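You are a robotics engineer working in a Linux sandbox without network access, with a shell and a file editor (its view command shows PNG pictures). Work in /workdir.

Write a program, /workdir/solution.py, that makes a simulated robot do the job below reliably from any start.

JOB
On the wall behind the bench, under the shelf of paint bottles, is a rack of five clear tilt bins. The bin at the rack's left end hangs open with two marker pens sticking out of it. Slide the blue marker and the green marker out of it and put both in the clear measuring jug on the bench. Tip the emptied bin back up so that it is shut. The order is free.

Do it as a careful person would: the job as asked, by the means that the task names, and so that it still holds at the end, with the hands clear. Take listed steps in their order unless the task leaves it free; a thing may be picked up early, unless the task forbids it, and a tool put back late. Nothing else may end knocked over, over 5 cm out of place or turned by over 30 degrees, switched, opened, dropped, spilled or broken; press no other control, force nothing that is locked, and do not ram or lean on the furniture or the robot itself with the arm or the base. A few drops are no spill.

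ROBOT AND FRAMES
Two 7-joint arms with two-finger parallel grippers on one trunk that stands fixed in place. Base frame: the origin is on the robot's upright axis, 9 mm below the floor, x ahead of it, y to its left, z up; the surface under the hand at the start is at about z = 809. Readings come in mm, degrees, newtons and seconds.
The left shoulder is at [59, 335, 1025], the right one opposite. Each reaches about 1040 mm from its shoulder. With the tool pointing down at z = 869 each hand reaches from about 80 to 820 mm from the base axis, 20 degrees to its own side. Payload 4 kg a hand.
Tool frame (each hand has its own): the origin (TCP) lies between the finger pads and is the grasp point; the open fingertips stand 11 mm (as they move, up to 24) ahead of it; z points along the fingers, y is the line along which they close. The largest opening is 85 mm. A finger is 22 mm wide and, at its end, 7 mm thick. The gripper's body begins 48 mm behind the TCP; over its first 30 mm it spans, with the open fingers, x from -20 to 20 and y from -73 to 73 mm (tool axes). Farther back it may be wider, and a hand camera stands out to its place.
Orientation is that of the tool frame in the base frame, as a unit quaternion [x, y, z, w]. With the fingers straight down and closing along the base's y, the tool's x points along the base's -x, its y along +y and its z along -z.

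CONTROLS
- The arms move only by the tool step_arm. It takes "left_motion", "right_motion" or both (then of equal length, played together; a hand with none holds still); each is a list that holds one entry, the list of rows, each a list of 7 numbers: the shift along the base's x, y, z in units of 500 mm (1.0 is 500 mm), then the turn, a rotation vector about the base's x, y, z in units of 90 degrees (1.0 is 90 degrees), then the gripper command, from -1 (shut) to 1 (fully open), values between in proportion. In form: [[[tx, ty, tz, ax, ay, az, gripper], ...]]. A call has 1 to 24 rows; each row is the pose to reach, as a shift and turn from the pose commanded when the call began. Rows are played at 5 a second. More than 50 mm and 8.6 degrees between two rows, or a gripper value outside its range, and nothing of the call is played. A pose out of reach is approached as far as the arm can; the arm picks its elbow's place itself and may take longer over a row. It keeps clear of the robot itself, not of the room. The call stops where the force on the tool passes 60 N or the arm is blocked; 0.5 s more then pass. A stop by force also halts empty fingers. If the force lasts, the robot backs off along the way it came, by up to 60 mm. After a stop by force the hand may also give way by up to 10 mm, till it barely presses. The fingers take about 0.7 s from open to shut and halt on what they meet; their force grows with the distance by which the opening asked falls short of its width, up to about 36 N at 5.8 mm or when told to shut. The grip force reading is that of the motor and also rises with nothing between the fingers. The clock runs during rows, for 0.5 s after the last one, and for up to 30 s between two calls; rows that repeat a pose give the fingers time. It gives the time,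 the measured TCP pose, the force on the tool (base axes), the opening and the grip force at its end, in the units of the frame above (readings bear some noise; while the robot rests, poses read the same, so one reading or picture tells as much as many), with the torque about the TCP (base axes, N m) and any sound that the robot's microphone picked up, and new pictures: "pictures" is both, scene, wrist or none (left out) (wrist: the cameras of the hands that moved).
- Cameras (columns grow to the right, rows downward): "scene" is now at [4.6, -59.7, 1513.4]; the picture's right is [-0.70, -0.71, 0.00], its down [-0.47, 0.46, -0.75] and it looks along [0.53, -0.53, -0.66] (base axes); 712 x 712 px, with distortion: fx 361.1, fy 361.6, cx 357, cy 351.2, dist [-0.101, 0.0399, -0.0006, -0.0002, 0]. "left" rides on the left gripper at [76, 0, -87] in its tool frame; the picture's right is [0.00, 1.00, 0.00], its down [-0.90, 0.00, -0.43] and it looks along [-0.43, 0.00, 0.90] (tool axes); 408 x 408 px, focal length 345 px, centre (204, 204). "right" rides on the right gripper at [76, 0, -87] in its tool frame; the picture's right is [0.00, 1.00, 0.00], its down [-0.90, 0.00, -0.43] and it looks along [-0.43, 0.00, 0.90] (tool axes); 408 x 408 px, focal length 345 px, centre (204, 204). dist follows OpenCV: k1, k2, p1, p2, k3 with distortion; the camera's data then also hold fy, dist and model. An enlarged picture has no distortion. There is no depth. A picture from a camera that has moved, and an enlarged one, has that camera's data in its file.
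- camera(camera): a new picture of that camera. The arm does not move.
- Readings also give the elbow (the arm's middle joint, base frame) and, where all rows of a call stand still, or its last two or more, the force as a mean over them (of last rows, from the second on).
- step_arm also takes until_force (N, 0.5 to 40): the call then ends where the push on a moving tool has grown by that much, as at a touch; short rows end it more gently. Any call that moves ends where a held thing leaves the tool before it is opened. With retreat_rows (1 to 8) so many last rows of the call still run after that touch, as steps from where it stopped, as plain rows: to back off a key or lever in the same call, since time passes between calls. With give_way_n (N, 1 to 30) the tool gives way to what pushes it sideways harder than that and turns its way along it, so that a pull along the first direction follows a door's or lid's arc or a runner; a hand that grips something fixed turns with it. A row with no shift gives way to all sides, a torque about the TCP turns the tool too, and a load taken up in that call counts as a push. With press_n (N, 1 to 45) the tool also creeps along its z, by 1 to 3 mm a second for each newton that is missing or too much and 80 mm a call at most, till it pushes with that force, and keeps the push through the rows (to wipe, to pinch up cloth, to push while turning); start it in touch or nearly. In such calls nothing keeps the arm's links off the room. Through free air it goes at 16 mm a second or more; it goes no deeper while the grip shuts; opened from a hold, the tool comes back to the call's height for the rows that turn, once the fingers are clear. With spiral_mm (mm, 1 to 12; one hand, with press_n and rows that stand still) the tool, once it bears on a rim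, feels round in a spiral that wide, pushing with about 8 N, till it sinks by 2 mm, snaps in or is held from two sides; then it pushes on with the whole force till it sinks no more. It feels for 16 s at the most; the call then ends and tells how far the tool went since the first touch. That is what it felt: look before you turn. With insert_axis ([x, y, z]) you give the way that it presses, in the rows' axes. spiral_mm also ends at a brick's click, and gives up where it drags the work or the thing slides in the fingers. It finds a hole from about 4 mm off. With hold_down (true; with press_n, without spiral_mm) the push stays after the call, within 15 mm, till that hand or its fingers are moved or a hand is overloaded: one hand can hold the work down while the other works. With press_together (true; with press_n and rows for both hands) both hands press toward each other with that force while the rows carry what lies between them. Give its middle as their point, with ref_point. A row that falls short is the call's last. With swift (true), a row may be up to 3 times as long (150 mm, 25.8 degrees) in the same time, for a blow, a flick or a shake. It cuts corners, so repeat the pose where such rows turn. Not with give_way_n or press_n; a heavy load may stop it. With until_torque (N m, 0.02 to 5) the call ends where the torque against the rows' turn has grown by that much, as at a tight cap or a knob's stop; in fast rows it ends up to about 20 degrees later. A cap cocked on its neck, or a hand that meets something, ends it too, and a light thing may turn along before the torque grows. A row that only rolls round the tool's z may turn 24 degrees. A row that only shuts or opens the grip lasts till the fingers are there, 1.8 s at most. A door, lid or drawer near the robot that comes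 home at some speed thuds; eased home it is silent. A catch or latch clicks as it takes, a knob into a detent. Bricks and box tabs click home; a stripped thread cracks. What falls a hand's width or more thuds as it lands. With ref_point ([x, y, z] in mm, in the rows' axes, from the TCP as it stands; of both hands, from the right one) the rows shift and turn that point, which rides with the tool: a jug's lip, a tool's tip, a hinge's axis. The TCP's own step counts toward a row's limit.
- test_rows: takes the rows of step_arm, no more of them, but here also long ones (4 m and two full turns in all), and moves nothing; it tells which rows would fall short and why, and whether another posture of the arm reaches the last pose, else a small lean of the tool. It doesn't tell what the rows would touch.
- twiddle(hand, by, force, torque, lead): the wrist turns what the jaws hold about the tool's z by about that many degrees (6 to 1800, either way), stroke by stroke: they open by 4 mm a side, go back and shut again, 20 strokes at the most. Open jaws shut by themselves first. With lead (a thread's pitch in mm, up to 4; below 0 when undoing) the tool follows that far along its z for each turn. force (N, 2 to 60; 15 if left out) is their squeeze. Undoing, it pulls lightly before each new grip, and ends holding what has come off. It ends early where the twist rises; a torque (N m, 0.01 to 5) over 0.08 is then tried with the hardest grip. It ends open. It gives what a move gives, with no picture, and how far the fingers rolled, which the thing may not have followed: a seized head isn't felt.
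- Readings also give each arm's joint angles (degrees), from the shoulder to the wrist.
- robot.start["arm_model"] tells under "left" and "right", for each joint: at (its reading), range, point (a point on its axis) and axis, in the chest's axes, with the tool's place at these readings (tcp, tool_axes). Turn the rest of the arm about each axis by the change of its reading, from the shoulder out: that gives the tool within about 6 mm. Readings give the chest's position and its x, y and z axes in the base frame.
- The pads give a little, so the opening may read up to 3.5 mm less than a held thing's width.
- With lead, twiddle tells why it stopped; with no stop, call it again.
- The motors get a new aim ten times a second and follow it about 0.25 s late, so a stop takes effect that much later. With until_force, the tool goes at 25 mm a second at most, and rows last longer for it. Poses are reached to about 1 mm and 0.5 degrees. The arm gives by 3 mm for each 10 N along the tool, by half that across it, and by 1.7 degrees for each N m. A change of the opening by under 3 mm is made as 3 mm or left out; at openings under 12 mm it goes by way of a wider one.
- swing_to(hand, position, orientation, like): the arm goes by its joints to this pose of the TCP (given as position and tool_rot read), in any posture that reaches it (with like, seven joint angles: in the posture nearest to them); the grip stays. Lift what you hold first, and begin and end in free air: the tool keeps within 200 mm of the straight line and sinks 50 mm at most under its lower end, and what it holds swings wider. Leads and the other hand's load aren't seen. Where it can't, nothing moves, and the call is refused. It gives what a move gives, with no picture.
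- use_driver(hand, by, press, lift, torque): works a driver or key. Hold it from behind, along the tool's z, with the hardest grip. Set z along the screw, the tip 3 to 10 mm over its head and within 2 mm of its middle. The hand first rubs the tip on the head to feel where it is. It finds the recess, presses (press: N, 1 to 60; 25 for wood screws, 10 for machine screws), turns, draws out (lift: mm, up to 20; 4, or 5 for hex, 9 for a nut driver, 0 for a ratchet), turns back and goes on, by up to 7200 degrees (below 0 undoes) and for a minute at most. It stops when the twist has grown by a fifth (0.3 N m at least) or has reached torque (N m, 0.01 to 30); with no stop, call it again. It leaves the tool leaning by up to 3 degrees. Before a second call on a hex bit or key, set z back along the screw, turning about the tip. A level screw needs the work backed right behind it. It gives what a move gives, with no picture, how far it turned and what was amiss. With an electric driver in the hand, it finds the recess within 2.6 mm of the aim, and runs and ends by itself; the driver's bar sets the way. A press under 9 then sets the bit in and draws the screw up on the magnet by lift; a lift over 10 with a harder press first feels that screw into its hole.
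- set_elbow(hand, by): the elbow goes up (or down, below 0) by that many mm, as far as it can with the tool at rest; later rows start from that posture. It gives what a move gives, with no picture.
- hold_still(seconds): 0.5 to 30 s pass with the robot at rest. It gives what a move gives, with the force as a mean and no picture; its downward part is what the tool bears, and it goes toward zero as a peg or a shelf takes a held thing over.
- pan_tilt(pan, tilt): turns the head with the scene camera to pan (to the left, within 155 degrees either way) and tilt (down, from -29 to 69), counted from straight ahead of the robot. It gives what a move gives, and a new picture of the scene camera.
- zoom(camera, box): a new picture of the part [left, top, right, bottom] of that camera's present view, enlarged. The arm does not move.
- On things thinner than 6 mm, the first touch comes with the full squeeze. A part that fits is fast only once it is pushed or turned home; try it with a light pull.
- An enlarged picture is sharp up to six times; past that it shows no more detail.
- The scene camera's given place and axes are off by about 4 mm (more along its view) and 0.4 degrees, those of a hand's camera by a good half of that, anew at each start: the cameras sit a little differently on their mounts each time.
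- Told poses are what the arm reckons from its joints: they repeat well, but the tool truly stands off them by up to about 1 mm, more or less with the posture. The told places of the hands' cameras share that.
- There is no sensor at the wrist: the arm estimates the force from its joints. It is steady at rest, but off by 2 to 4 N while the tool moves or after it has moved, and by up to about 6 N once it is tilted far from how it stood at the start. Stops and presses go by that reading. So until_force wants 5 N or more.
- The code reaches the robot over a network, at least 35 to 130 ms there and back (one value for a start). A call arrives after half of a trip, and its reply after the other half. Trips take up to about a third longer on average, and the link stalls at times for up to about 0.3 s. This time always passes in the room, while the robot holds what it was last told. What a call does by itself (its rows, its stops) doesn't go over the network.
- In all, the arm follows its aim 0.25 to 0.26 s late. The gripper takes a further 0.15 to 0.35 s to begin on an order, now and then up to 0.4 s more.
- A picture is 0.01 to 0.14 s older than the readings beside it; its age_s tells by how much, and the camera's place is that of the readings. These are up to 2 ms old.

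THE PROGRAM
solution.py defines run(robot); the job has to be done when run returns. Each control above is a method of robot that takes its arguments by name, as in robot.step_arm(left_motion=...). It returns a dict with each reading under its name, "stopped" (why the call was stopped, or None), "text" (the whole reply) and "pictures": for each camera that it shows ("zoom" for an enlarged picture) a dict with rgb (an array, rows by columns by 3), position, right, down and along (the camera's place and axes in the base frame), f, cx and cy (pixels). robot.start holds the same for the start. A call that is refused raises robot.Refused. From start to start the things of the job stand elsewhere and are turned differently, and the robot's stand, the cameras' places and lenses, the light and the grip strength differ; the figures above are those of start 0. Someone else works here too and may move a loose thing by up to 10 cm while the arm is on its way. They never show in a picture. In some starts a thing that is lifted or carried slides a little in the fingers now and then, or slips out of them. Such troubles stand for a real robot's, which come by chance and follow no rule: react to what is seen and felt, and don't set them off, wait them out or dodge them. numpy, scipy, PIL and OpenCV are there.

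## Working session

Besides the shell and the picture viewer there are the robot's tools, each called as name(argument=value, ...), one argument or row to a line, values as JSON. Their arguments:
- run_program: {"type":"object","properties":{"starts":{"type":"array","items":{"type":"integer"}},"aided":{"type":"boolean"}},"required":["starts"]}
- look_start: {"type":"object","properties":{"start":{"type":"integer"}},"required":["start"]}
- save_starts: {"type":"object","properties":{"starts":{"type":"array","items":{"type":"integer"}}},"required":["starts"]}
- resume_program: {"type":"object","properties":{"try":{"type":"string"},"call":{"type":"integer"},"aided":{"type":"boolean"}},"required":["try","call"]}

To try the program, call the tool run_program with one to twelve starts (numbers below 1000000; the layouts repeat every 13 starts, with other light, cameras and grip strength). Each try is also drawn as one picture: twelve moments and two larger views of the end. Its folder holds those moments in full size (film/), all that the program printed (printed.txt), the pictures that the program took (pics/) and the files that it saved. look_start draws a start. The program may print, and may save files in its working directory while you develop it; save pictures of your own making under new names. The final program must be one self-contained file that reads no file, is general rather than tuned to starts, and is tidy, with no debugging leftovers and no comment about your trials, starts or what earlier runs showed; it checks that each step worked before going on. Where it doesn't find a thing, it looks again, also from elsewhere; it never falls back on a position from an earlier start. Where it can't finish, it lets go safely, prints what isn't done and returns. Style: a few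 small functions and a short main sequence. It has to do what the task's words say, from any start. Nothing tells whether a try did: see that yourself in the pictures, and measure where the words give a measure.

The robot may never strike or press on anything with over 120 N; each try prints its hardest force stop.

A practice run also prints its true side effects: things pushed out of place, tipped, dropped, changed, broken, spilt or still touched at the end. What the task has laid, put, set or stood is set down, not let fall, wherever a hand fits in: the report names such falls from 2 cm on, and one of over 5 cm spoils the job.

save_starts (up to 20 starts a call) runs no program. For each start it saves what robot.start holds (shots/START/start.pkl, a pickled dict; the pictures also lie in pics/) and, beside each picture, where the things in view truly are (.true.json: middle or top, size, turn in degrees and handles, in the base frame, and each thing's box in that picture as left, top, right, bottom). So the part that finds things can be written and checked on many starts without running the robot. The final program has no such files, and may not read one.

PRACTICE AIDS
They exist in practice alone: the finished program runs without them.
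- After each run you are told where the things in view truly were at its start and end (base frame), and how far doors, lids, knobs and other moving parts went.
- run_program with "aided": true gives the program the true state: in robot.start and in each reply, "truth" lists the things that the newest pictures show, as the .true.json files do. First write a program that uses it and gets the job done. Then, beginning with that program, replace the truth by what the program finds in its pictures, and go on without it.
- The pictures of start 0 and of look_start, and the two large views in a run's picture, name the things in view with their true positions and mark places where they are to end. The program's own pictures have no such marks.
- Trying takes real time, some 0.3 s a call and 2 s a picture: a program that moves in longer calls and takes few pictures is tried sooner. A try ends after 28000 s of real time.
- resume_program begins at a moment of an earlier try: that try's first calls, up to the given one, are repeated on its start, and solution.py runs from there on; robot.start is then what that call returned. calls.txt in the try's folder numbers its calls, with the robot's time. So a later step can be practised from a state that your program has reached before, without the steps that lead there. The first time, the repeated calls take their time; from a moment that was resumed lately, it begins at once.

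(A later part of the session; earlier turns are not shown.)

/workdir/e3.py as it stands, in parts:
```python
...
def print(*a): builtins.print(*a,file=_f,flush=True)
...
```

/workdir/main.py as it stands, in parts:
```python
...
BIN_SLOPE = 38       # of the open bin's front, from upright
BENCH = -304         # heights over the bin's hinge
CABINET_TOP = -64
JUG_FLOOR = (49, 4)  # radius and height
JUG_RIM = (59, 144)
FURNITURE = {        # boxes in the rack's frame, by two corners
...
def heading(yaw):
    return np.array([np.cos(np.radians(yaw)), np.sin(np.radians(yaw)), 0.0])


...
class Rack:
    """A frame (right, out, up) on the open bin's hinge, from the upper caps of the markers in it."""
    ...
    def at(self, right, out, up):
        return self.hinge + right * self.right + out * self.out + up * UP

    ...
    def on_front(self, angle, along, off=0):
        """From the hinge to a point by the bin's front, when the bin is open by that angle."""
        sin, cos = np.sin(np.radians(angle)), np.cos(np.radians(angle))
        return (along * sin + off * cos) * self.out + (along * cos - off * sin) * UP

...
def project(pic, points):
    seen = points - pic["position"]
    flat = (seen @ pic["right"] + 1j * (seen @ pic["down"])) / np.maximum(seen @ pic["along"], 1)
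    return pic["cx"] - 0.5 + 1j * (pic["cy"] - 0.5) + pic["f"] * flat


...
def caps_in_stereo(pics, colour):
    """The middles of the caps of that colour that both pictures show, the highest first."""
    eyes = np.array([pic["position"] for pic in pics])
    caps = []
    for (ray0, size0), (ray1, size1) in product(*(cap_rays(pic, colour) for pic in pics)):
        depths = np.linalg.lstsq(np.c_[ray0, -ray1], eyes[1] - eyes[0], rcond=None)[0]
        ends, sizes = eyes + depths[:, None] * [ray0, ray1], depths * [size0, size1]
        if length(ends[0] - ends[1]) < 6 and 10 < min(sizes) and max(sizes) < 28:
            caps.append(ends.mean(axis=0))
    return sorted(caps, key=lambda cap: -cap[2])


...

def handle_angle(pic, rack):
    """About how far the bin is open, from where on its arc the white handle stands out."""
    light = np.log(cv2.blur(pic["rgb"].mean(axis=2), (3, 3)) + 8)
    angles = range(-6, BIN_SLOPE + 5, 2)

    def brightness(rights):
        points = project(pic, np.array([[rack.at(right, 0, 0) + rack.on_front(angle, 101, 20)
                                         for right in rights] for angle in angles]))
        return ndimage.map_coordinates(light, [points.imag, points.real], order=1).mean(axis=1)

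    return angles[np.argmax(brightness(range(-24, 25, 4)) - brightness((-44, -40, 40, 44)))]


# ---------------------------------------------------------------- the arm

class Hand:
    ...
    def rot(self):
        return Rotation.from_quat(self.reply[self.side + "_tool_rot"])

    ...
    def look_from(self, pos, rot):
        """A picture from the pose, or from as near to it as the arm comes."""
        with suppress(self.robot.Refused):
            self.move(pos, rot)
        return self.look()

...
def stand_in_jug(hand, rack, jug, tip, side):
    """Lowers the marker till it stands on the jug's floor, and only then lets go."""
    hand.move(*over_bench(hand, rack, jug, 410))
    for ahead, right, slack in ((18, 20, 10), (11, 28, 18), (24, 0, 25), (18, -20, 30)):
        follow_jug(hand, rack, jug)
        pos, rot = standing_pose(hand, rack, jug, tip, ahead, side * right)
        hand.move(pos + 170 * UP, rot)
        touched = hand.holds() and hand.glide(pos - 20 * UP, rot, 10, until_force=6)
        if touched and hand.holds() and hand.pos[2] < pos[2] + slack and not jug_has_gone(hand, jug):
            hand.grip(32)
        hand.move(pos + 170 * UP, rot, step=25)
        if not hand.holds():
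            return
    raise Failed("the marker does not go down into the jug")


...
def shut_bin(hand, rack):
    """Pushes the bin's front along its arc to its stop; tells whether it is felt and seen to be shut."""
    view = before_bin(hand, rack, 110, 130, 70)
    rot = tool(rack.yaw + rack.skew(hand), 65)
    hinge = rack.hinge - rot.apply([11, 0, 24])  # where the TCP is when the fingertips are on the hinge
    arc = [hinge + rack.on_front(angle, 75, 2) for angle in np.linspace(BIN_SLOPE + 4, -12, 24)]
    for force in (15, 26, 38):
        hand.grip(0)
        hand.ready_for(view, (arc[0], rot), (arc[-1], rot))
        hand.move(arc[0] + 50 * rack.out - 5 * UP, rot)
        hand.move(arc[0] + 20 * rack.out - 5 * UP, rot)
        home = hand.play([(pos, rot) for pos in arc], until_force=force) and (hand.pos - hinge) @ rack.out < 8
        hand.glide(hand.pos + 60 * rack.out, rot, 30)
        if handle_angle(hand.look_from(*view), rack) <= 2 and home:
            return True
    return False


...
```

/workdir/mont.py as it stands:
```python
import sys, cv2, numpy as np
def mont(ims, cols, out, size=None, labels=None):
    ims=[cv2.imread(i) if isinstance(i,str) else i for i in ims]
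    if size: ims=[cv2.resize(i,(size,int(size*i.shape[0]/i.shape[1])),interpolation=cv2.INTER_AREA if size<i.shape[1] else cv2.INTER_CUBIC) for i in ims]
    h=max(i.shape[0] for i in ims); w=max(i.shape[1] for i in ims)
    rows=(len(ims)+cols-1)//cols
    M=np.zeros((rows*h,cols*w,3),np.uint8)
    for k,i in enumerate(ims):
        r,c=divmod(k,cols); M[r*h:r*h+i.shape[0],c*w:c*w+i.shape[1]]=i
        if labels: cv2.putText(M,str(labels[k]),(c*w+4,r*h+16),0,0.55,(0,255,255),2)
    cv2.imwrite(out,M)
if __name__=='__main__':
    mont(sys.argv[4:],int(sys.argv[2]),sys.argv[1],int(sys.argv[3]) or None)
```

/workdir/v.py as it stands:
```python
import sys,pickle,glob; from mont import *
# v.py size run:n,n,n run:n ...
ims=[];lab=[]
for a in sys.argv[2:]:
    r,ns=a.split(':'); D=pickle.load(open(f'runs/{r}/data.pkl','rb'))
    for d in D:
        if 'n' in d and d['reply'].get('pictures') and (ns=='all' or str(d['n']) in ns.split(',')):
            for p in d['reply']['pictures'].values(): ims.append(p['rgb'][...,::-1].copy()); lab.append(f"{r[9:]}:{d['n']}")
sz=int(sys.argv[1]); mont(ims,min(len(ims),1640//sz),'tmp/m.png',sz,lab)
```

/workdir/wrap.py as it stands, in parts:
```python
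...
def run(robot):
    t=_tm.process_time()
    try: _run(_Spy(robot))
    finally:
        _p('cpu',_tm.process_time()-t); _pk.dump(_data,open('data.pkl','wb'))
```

View /workdir/tmp/m.png

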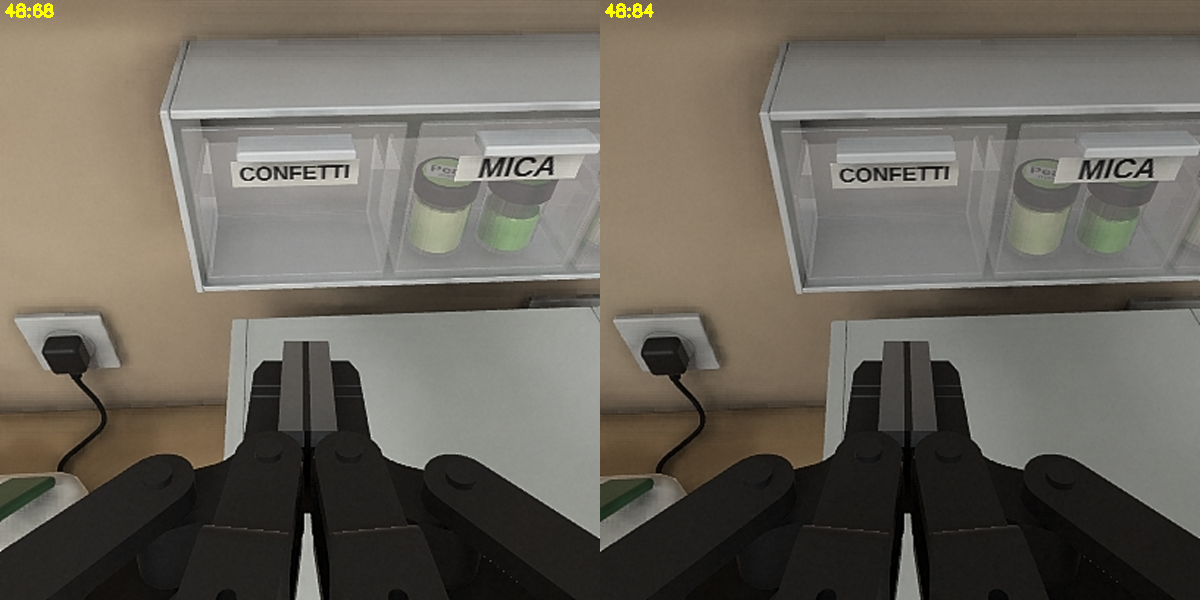

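```bash
cd /workdir && cat > ha.py <<'E'
import pickle,glob,re,sys
import numpy as np, cv2
import main as M
from mont import *
def load():
    out=[]
    for f in sorted(glob.glob('runs/*/data.pkl')):
        log=open(f.replace('data.pkl','log.txt')).read() if glob.glob(f.replace('data.pkl','log.txt')) else ''
        m=re.search(r'find_rack \[\] \((\w+)\[(.*?)\], Rack\(\[(.*?)\],(.*?)\)',log)
        if not m: continue
        side=m[1]; err=np.array(m[2].split(),float); hinge=np.array(m[3].split(),float); yaw=float(m[4])
        rack=M.Rack.__new__(M.Rack); rack.yaw=yaw; rack.right,rack.out=M.heading(yaw-90),-M.heading(yaw); rack.hinge=hinge
        try: D=pickle.load(open(f,'rb'))
        except Exception as e: continue
        for i,d in enumerate(D):
            if d['call']=='>handle_angle':
                c=D[i-1]
                if c['call']!='camera': continue
                pic=c['reply']['pictures'][side]; rot=M.Rotation.from_quat(c['reply'][side+'_tool_rot']) if side+'_tool_rot' in c['reply'] else None
                if rot is None:
                    k=i-2
                    while side+'_tool_rot' not in D[k].get('reply',{}): k-=1
                    rot=M.Rotation.from_quat(D[k]['reply'][side+'_tool_rot'])
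                pic=dict(pic,position=pic['position']-rot.apply(err))
                out.append((f.split('/')[1]+':'+str(c['n']),pic,(hinge,yaw)))
    return out
if __name__=='__main__':
    o=load(); pickle.dump(o,open('tmp/shut_pics.pkl','wb')); print(len(o))
E
python3 ha.py; ls runs | sed 's/_start.*//' | uniq -c
```

```text
50
      1 002
      1 003
      1 004
      4 005
     12 006
      2 008
     12 009
      1 013
      3 014
     12 015
      6 016
      8 017
      8 018
     12 019
```

```bash
cd /workdir && cut -c1-170 runs/019_start55/log.txt | sed -n 24,85p; python3 v.py 408 019_start55:24,30,36,42,46,50,66,70
```

```text
  < caps_in_stereo ['blue'] [array([ 752.6,   51.6, 1231.9])]
  < caps_in_bin [] {'blue': array([ 752.6,   51.6, 1231.9])}
17 test_rows every row is in reach
18 step_arm l 2 31.8 [ 678.2   42.2 1328.1] J [-107  -36  -94   56  -35   55    7] F [-1.1, -1.8, 2.7] gap 39.9  
19 step_arm l 14 37.5 [ 759.    52.4 1224. ] J [-117  -43 -102   62  -43   41   13] F [0.4, -0.3, 3.4] gap 39.9  
20 step_arm l 2 39.1 [ 758.8   52.4 1224.8] J [-117  -43 -102   62  -43   41   13] F [-0.1, -1.6, 2.9] gap 15.7  
21 step_arm l 7 41.1 [ 678.4   42.7 1327.5] J [-108  -36  -93   56  -36   56    7] F [1.5, -1.2, 2.4] gap 15.0  
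  < take [] [-50.2   1.2 122.7]
22 step_arm l 10 43.7 [ 333.6  -23.2 1219.5] J [-59 -33 -81  70 -15  85 -38] F [-0.1, -1.0, 1.6] gap 15.0  
23 step_arm l 3 44.9 [ 334.6  -25.4 1137.6] J [-56 -35 -85  84 -14  72 -41] F [0.1, -1.0, 1.2] gap 15.0  
24 camera
  < jug_in [] [403.9 -16.2 809.4]
25 test_rows every row is in reach
  < standing_pose [] ([401.5  -0.1 944.1], tool(7,32))
26 step_arm l 2 46.2 [ 402.7   -0.2 1115.3] J [-66 -33 -90  87 -16  64 -34] F [-3.5, -1.2, 0.6] gap 15.0  
27 step_arm l 20 53.3 [401.6   0.1 962.6] J [ -74  -35 -110  106  -12   38  -44] F [-0.3, -0.2, 2.1] gap 15.0  stopped in row 17 (left hand): the force on the tool change
28 step_arm l 7 55.3 [ 401.     0.7 1114.5] J [ -68  -27 -100   88   -5   62  -44] F [0.5, 1.2, 0.7] gap 15.0  
29 step_arm l 2 56.3 [ 334.2  -24.6 1139.3] J [-57 -28 -96  84  -3  71 -51] F [2.1, -0.4, 3.9] gap 15.0  
30 camera
  < jug_in [] [403.9 -18.7 809.4]
31 test_rows every row is in reach
  < standing_pose [] ([393.8   2.6 944.1], tool(7,32))
32 step_arm l 2 57.6 [ 394.1    1.9 1114.1] J [-66 -27 -98  89  -4  62 -44] F [-0.2, -0.4, -0.6] gap 15.0  
33 step_arm l 20 59.5 [ 394.5    1.9 1093.3] J [ -66  -27 -100   92   -5   59  -45] F [0.7, -1.7, -0.6] gap 15.0  stopped in row 3 (left hand): the force on the tool chan
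34 step_arm l 1 60.3 [ 393.7    3.5 1114.8] J [-66 -26 -98  89  -4  62 -44] F [-0.2, -0.2, 0.1] gap 15.0  
35 step_arm l 2 61.3 [ 333.9  -27.1 1138.2] J [-57 -28 -96  84  -3  71 -51] F [1.6, 1.1, -0.3] gap 15.0  
36 camera
  < jug_in [] [403.9 -18.7 809.4]
37 test_rows every row is in reach
  < standing_pose [] ([409.2 -16.9 944.1], tool(7,32))
38 step_arm l 2 62.8 [ 409.8  -17.5 1114.3] J [ -71  -29 -102   84   -7   63  -44] F [-1.4, -0.7, 0.4] gap 15.0  
39 step_arm l 20 69.6 [408.9 -17.1 969.1] J [ -76  -35 -113  102  -10   40  -47] F [-0.2, 0.6, 2.1] gap 15.0  stopped in row 17 (left hand): the force on the tool changed
40 step_arm l 6 71.4 [ 408.6  -16.2 1114.5] J [ -72  -27 -105   84   -4   63  -45] F [-0.5, -1.4, -0.9] gap 15.0  
41 step_arm l 2 72.4 [ 334.8  -27.2 1139.4] J [ -58  -25 -101   84    0   71  -54] F [0.0, -0.9, 0.9] gap 15.0  
42 camera
  < jug_in [] [403.9 -16.2 809.4]
43 test_rows every row is in reach
  < standing_pose [] ([405.  -30.1 944.1], tool(7,32))
44 step_arm l 2 74.0 [ 405.3  -29.6 1114. ] J [ -73  -28 -107   83   -4   64  -47] F [0.4, -1.3, -0.5] gap 15.0  
45 step_arm l 19 80.8 [405.1 -30.8 969.3] J [ -77  -36 -116  100   -8   42  -50] F [-0.2, 0.4, 3.3] gap 15.0  stopped in row 16 (left hand): the force on the tool changed
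46 camera
  < jug_in [] [406.4 -18.7 809.4]
47 step_arm l 2 82.3 [405.2 -30.9 969.2] J [ -77  -36 -116  100   -8   42  -50] F [0.6, 1.3, 2.7] gap 31.8  
48 step_arm l 6 84.9 [ 404.   -31.3 1112.5] J [ -73  -27 -109   83   -2   64  -48] F [0.6, -0.3, 1.2] gap 31.8  
  < stand_in_jug [] None
49 step_arm l 3 87.3 [ 331.    11.2 1141. ] J [-50 -19 -97  90   7  69 -59] F [1.0, -0.9, -1.4] gap 85.0  
50 camera
51 step_arm l 2 88.6 [ 338.   -59.  1138.9] J [ -64  -28 -107   78   -1   73  -55] F [0.8, 0.5, 3.7] gap 85.0  
52 camera
  < caps_in_stereo ['blue'] [array([367.3,  -3.2, 928.8])]
53 step_arm l 1 89.5 [ 334.7  -24.1 1140.2] J [ -58  -23 -103   85    3   70  -57] F [-1.0, -2.6, 2.4] gap 85.0  
54 camera
  < jug_in [] [403.9 -18.7 809.4]
  < is_in_jug ['blue'] True
  < move_marker ['blue'] True
55 step_arm l 10 92.5 [ 672.9   65.1 1287.8] J [-117  -26 -121   58  -11   54  -14] F [-1.7, -0.5, 1.3] gap 85.0  
56 camera
57 step_arm l 2 93.6 [ 669.8   -5.2 1288.1] J [-116  -33 -120   48  -13   60  -19] F [-1.0, -0.1, 3.2] gap 85.0  
58 camera
  < caps_in_stereo ['green'] [array([ 757.6,    2. , 1229.3])]
  < caps_in_bin [] {'green': array([ 757.6,    2. , 1229.3])}
59 test_rows every row is in reach
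```

View /workdir/tmp/m.png

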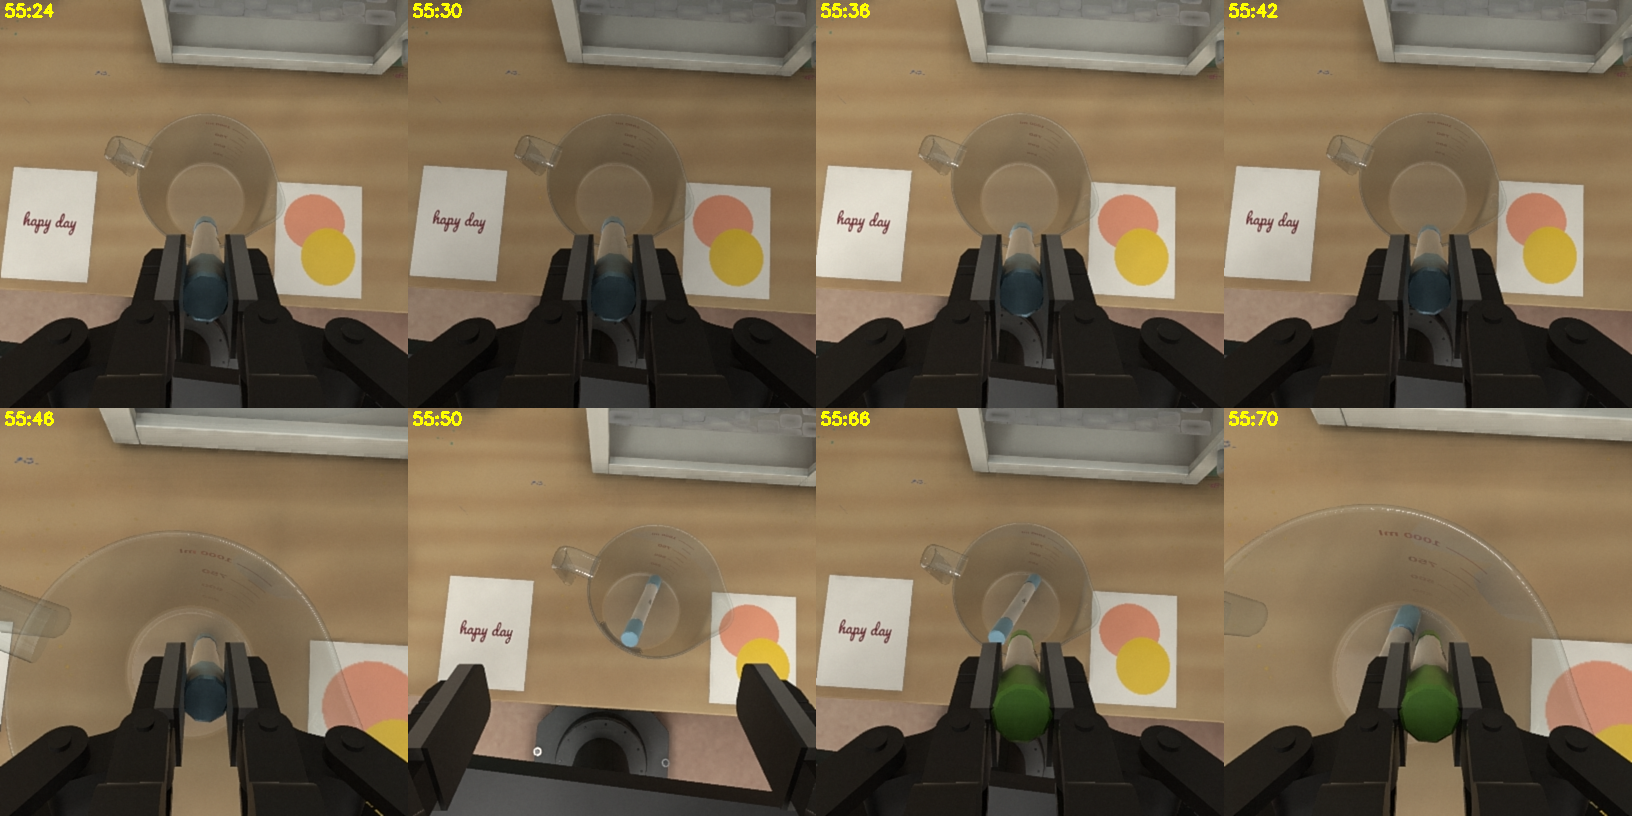

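```bash
cd /workdir
cat > ha2.py <<'E'
import pickle,glob,re,sys
import numpy as np, cv2
from scipy import ndimage
import main as M
def mk(hinge,yaw):
    rack=M.Rack.__new__(M.Rack); rack.yaw=yaw; rack.right,rack.out=M.heading(yaw-90),-M.heading(yaw); rack.hinge=hinge; return rack
def load_open():
    out=[]
    for f in sorted(glob.glob('runs/01[59]*/data.pkl')+glob.glob('runs/009*/data.pkl')):
        log=open(f.replace('data.pkl','log.txt')).read()
        m=re.search(r'find_rack \[\] \((\w+)\[(.*?)\], Rack\(\[(.*?)\],(.*?)\)',log)
        if not m: continue
        side=m[1]; err=np.array(m[2].split(),float); hinge=np.array(m[3].split(),float); yaw=float(m[4])
        D=pickle.load(open(f,'rb')); rot=None;k=0
        for d in D:
            r=d.get('reply',{})
            if side+'_tool_rot' in r: rot=M.Rotation.from_quat(r[side+'_tool_rot'])
            if d['call']=='camera' and k<1:
                pic=r['pictures'][side]; k+=1
                out.append((f.split('/')[1]+':'+str(d['n']),dict(pic,position=pic['position']-rot.apply(err)),(hinge,yaw)))
    return out
def prof(pic,rack,offs,inner=range(-24,25,4),outer=(-44,-40,40,44),how='mean'):
    light=np.log(cv2.blur(pic['rgb'].mean(axis=2),(3,3))+8)
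    angles=range(-6,43,2)
    def b(rights):
        p=M.project(pic,np.array([[rack.at(r,0,0)+rack.on_front(a,101,o) for r in rights for o in offs] for a in angles]))
        return ndimage.map_coordinates(light,[p.imag,p.real],order=1).mean(axis=1)
    if how=='mean': return np.array(angles),b(inner)-b(outer)
    o=np.abs(outer)
    return np.array(angles),np.minimum(b([r for r in inner if r<0])-b(-o),b([r for r in inner if r>0])-b(o))
if __name__=='__main__':
    S=pickle.load(open('tmp/shut_pics.pkl','rb')); O=load_open(); pickle.dump(O,open('tmp/open_pics.pkl','wb'))
    for name,k in dict(old=dict(offs=[20]),patch=dict(offs=[8,14,20]),patch2=dict(offs=[4,8,12,16,20]),mn=dict(offs=[20],how='min'),mnp=dict(offs=[8,14,20],how='min'),
                       mnn=dict(offs=[8,14,20],how='min',inner=(-24,-20,-16,16,20,24),outer=(38,42)),mn2=dict(offs=[14,20],how='min',inner=(-24,-20,-16,16,20,24),outer=(38,42))).items():
        res=[];mar=[]
        for n,pic,(h,y) in S:
            a,p=prof(pic,mk(h,y),**k); res.append(a[p.argmax()]); mar.append(p[a<=2].max()-p[a>6].max())
        ro=[];mo=[]
        for n,pic,(h,y) in O:
            a,p=prof(pic,mk(h,y),**k); ro.append(a[p.argmax()]); mo.append(p[a>6].max()-p[a<=2].max())
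        print(name,'shut',dict(zip(*[x.tolist() for x in np.unique(res,return_counts=True)])),np.sort(mar)[:5].round(2),np.median(mar).round(2))
        print('      open',dict(zip(*[x.tolist() for x in np.unique(ro,return_counts=True)])),np.sort(mo)[:5].round(2),np.median(mo).round(2))
E
python3 ha2.py; cat td.py; python3 td.py 019; python3 td.py 015
```

```text
old shut {-4: 1, -2: 20, 0: 24, 38: 5} [-0.1  -0.05 -0.05 -0.03 -0.01] 0.1
      open {30: 8, 32: 9, 34: 4, 36: 3} [0.33 0.5  0.8  0.82 0.82] 0.9
patch shut {-2: 3, 0: 31, 2: 13, 38: 2, 42: 1} [-0.04 -0.03 -0.    0.    0.03] 0.09
      open {34: 1, 36: 11, 38: 12} [0.28 0.31 0.32 0.35 0.38] 0.51
patch2 shut {-2: 3, 0: 29, 2: 18} [0.   0.01 0.02 0.03 0.04] 0.09
      open {38: 13, 40: 10, 42: 1} [0.22 0.29 0.31 0.32 0.33] 0.4
mn shut {-4: 3, -2: 18, 0: 26, 38: 3} [-0.08 -0.07 -0.05  0.01  0.01] 0.1
      open {30: 4, 32: 7, 34: 10, 36: 3} [0.2  0.24 0.27 0.3  0.35] 0.41
mnp shut {-2: 4, 0: 29, 2: 14, 38: 3} [-0.04 -0.03 -0.03  0.03  0.04] 0.09
      open {36: 3, 38: 21} [0.18 0.3  0.3  0.35 0.36] 0.41
mnn shut {-2: 3, 0: 28, 2: 18, 38: 1} [-0.01  0.01  0.01  0.03  0.04] 0.11
      open {36: 3, 38: 21} [0.17 0.3  0.32 0.33 0.36] 0.46
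mn2 shut {-2: 4, 0: 30, 2: 14, 38: 2} [-0.01 -0.    0.05  0.06  0.07] 0.13
      open {34: 7, 36: 12, 38: 5} [0.24 0.27 0.33 0.34 0.37] 0.47
import sys,re,glob
for d in sorted(sum([glob.glob(f'runs/{r}_*') for r in sys.argv[1:]],[])):
    L=open(d+'/log.txt').read().splitlines(); out=[]; z=None
    for l in L:
        if '< standing_pose' in l and 'raised' not in l: z=float(re.search(r'\(\[(.*?)\]',l).group(1).split()[2])
        elif z and 'stopped in row' in l:
            p=float(re.search(r'\[(.*?)\]',l).group(1).split()[2]); out.append(f"{p-z:.1f}/{re.search(r'gap ([0-9.]+)',l).group(1)}"); z=None
    ev=[k for k in ('left the tool','REFUSED','raised','False','thud,') if any(k in l for l in L)]
    print(d[5:],out,ev,open(d+'/printed.txt').read().strip())
019_start44 ['0.4/17.6', '2.1/17.2'] [] 
019_start45 ['-0.1/17.3', '2.1/15.7'] [] 
019_start46 ['-4.9/15.2', '-1.3/15.2'] [] 
019_start47 ['-3.7/17.6', '0.2/17.3'] [] 
019_start48 ['0.9/17.6', '1.0/17.6'] ['False'] Not done: the bin is not shut.
019_start49 ['-0.3/17.6', '-2.6/17.6'] [] 
019_start50 ['1.0/15.1', '2.8/15.7'] [] 
019_start51 ['3.2/17.6', '1.0/17.6'] [] 
019_start52 ['4.4/17.6', '6.3/17.6'] [] 
019_start53 ['3.7/15.1', '1.5/17.6'] [] 
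019_start54 ['0.9/17.6', '-0.3/17.6'] [] 
019_start55 ['18.5/15.0', '149.2/15.0', '25.0/15.0', '25.2/15.0', '-1.1/15.0'] [] 
015_start32 ['1.4/17.2', '0.7/17.2'] [] 
015_start33 ['0.1/17.7', '0.8/17.7'] [] 
015_start34 ['-1.6/17.7', '-0.8/17.7'] [] 
015_start35 ['3.1/17.6', '6.8/17.6'] [] 
015_start36 ['1.2/17.6', '1.0/15.2'] [] 
015_start37 ['1.8/17.0', '-0.6/16.6'] [] 
015_start38 ['0.3/17.3', '0.2/17.3'] [] 
015_start39 ['1.1/17.6', '0.2/17.6'] [] 
015_start40 ['3.7/17.1', '0.7/15.5'] [] 
015_start41 ['0.6/17.6', '3.5/17.6'] [] 
015_start42 ['0.4/17.6', '1.8/17.6'] [] 
015_start43 ['0.6/17.7', '-0.1/17.7'] [] 
```

```bash
cd /workdir && cat > ha3.py <<'E'
from ha2 import *
from mont import mont
S=pickle.load(open('tmp/shut_pics.pkl','rb')); O=pickle.load(open('tmp/open_pics.pkl','rb'))
ims=[];lab=[]
for n,pic,(h,y) in S[-14:]+S[:8]+O[:2]:
    rack=mk(h,y)
    R,A=np.meshgrid(np.arange(-70,70,.5),np.arange(130,-10,-.5))
    p=M.project(pic,rack.hinge+R[...,None]*rack.right+A[...,None]*M.UP)
    im=cv2.remap(pic['rgb'][...,::-1].copy(),p.real.astype('f4'),p.imag.astype('f4'),cv2.INTER_LINEAR)
    for a in range(0,130,10): cv2.line(im,(0,2*(130-a)),(12 if a%50 else 30,2*(130-a)),(0,0,255))
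    ims.append(im);lab.append(n[9:])
mont(ims,6,'tmp/m.png',270,lab)
E
python3 ha3.py
```

```text
(no output)
```

View /workdir/tmp/m.png

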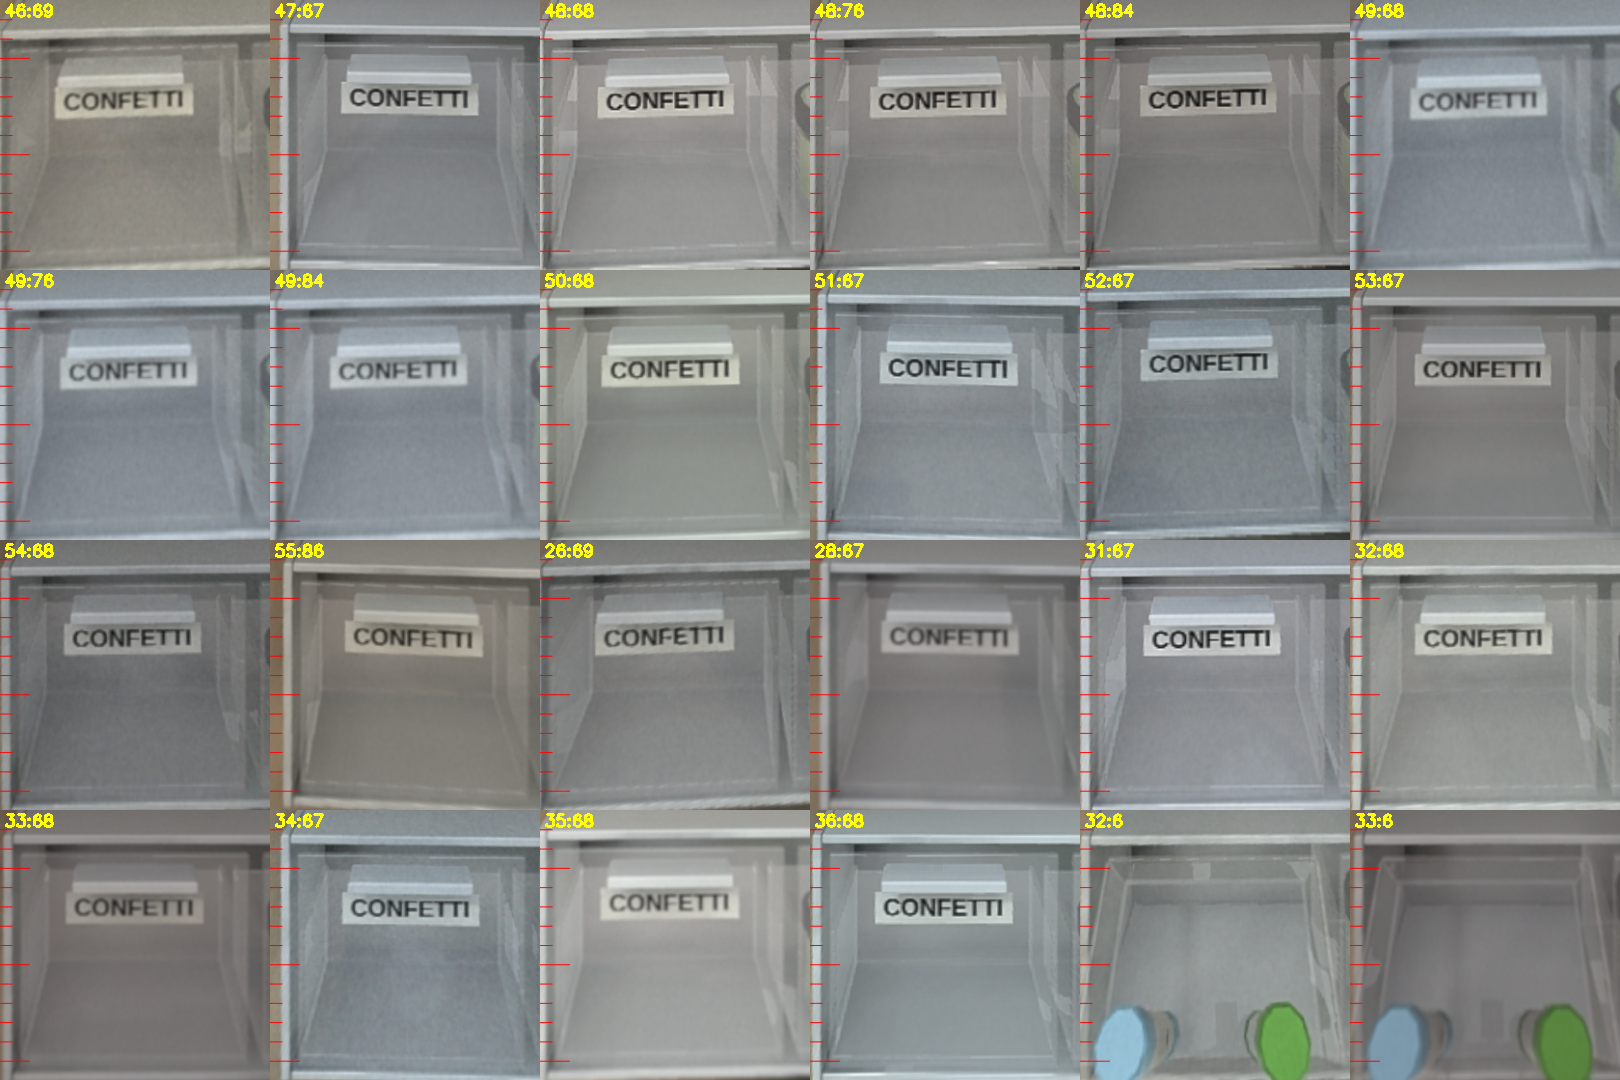

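```bash
cd /workdir && cat > ha4.py <<'E'
from ha2 import *
S=pickle.load(open('tmp/shut_pics.pkl','rb')); O=pickle.load(open('tmp/open_pics.pkl','rb'))
def lett(pic,rack):
    angles=np.arange(-6,43,2)
    p=M.project(pic,np.array([[rack.at(r,0,0)+rack.on_front(a,79) for r in range(-24,25,2)] for a in angles]))
    light=ndimage.map_coordinates(np.log(pic['rgb'].mean(axis=2)+8),[p.imag,p.real],order=1)
    return angles,np.median(abs(np.diff(light)),axis=1)
for nm,X in (('shut',S),('open',O)):
    r=[lett(pic,mk(*k)) for n,pic,k in X]
    print(nm,[int(a[p.argmax()]) for a,p in r]); print(np.sort([p[a<=4].max() for a,p in r]).round(3)); print(np.sort([p[a>8].max() for a,p in r]).round(3))
E
python3 ha4.py
```

```text
shut [-4, 0, -2, -2, -4, 2, -6, -4, 2, 4, 2, 0, -2, -4, 2, -4, -2, -4, 0, 2, 0, -2, -2, 2, -4, -4, -4, 2, 0, -4, -4, 2, 0, 2, 2, -4, 4, 2, 4, 0, 2, 0, 4, 0, -2, -4, -6, 2, 2, 2]
[0.257 0.264 0.294 0.295 0.306 0.308 0.311 0.311 0.316 0.32  0.326 0.335
 0.364 0.365 0.371 0.385 0.39  0.399 0.4   0.408 0.417 0.419 0.422 0.427
 0.431 0.453 0.457 0.459 0.46  0.487 0.491 0.493 0.502 0.51  0.534 0.54
 0.541 0.554 0.569 0.573 0.586 0.603 0.639 0.702 0.72  0.766 0.801 0.811
 0.859 0.938]
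[0.006 0.006 0.006 0.006 0.007 0.007 0.007 0.007 0.007 0.007 0.007 0.007
 0.007 0.007 0.008 0.008 0.008 0.008 0.008 0.009 0.009 0.009 0.01  0.01
 0.011 0.012 0.012 0.012 0.012 0.012 0.012 0.013 0.013 0.014 0.014 0.014
 0.014 0.014 0.014 0.016 0.018 0.018 0.018 0.018 0.019 0.02  0.02  0.02
 0.022 0.022]
open [32, 32, 34, 32, 30, 34, 38, 30, 32, 32, 32, 32, 34, 34, 40, 42, 34, 36, 38, 34, 26, 34, 34, 28]
[0.007 0.007 0.008 0.008 0.009 0.009 0.01  0.01  0.011 0.012 0.014 0.014
 0.016 0.016 0.016 0.016 0.017 0.017 0.017 0.018 0.018 0.02  0.02  0.024]
[0.016 0.018 0.023 0.024 0.026 0.026 0.026 0.026 0.027 0.033 0.034 0.034
 0.035 0.036 0.037 0.038 0.039 0.041 0.042 0.044 0.045 0.045 0.051 0.058]
```

```bash
cd /workdir && cp main.py main_v3.py && python3 - <<'E'
s=open('main.py').read()
a=s.index('def handle_angle'); b=s.index('# ---------------------------------------------------------------- the arm')
s=s[:a]+'''def looks_shut(pic, rack):
    """Whether the lettering of the bin's label shows as high as it does on an upright front."""
    rows = project(pic, np.array([[rack.at(right, 0, up) for right in range(-24, 25, 2)] for up in LABEL_HEIGHTS]))
    light = ndimage.map_coordinates(np.log(pic["rgb"].mean(axis=2) + 8), [rows.imag, rows.real], order=1)
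    return np.median(abs(np.diff(light)), axis=1).max() > 0.08


'''+s[b:]
s=s.replace('''BENCH = -304         # heights over the bin's hinge
CABINET_TOP = -64
''','''BENCH = -304         # heights over the bin's hinge
CABINET_TOP = -64
LABEL_HEIGHTS = range(76, 88, 2)
''')
s=s.replace("if handle_angle(hand.look_from(*view), rack) <= 2 and home:","if looks_shut(hand.look_from(*view), rack) and home:")
s=s.replace("((18, 20, 10), (11, 28, 18), (24, 0, 25), (18, -20, 30))","((18, 20, 14), (11, 28, 28), (24, 0, 35), (18, -20, 42))")
open('main.py','w').write(s)
w=open('wrap.py').read().replace('handle_angle','looks_shut'); open('wrap.py','w').write(w)
E
cat > ha5.py <<'E'
from ha2 import *
S=pickle.load(open('tmp/shut_pics.pkl','rb')); O=pickle.load(open('tmp/open_pics.pkl','rb'))
print(sum(M.looks_shut(p,mk(*k)) for n,p,k in S),len(S),sum(M.looks_shut(p,mk(*k)) for n,p,k in O),len(O))
lo=[];hi=[]
for n,p,k in S:
    ok=[]
    for h in range(60,100):
        M.LABEL_HEIGHTS=[h]
        if M.looks_shut(p,mk(*k)): ok.append(h)
    lo.append(min(ok)); hi.append(max(ok))
print(sorted(lo)); print(sorted(hi))
E
python3 ha5.py
```

```text
50 50 0 24
[74, 74, 74, 74, 74, 74, 74, 75, 75, 75, 75, 75, 75, 75, 75, 75, 75, 75, 75, 75, 75, 75, 75, 75, 75, 75, 75, 76, 76, 76, 76, 76, 76, 76, 76, 76, 76, 76, 76, 76, 76, 76, 77, 77, 77, 77, 78, 78, 78, 78]
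[82, 82, 82, 82, 82, 82, 82, 82, 82, 82, 83, 83, 83, 83, 83, 83, 83, 83, 83, 83, 83, 83, 83, 83, 83, 83, 83, 83, 83, 83, 83, 84, 84, 84, 84, 84, 84, 84, 84, 84, 84, 84, 84, 85, 85, 85, 85, 86, 86, 86]
```

```bash
cd /workdir && sed -i 's/LABEL_HEIGHTS = range(76, 88, 2)/LABEL_HEIGHTS = range(78, 92, 2)/; s/for force in (15, 26, 38)/for force in (15, 25, 35)/' main.py && cat main.py wrap.py > solution.py && python3 -c "import main"
```

```text
(no output)
```

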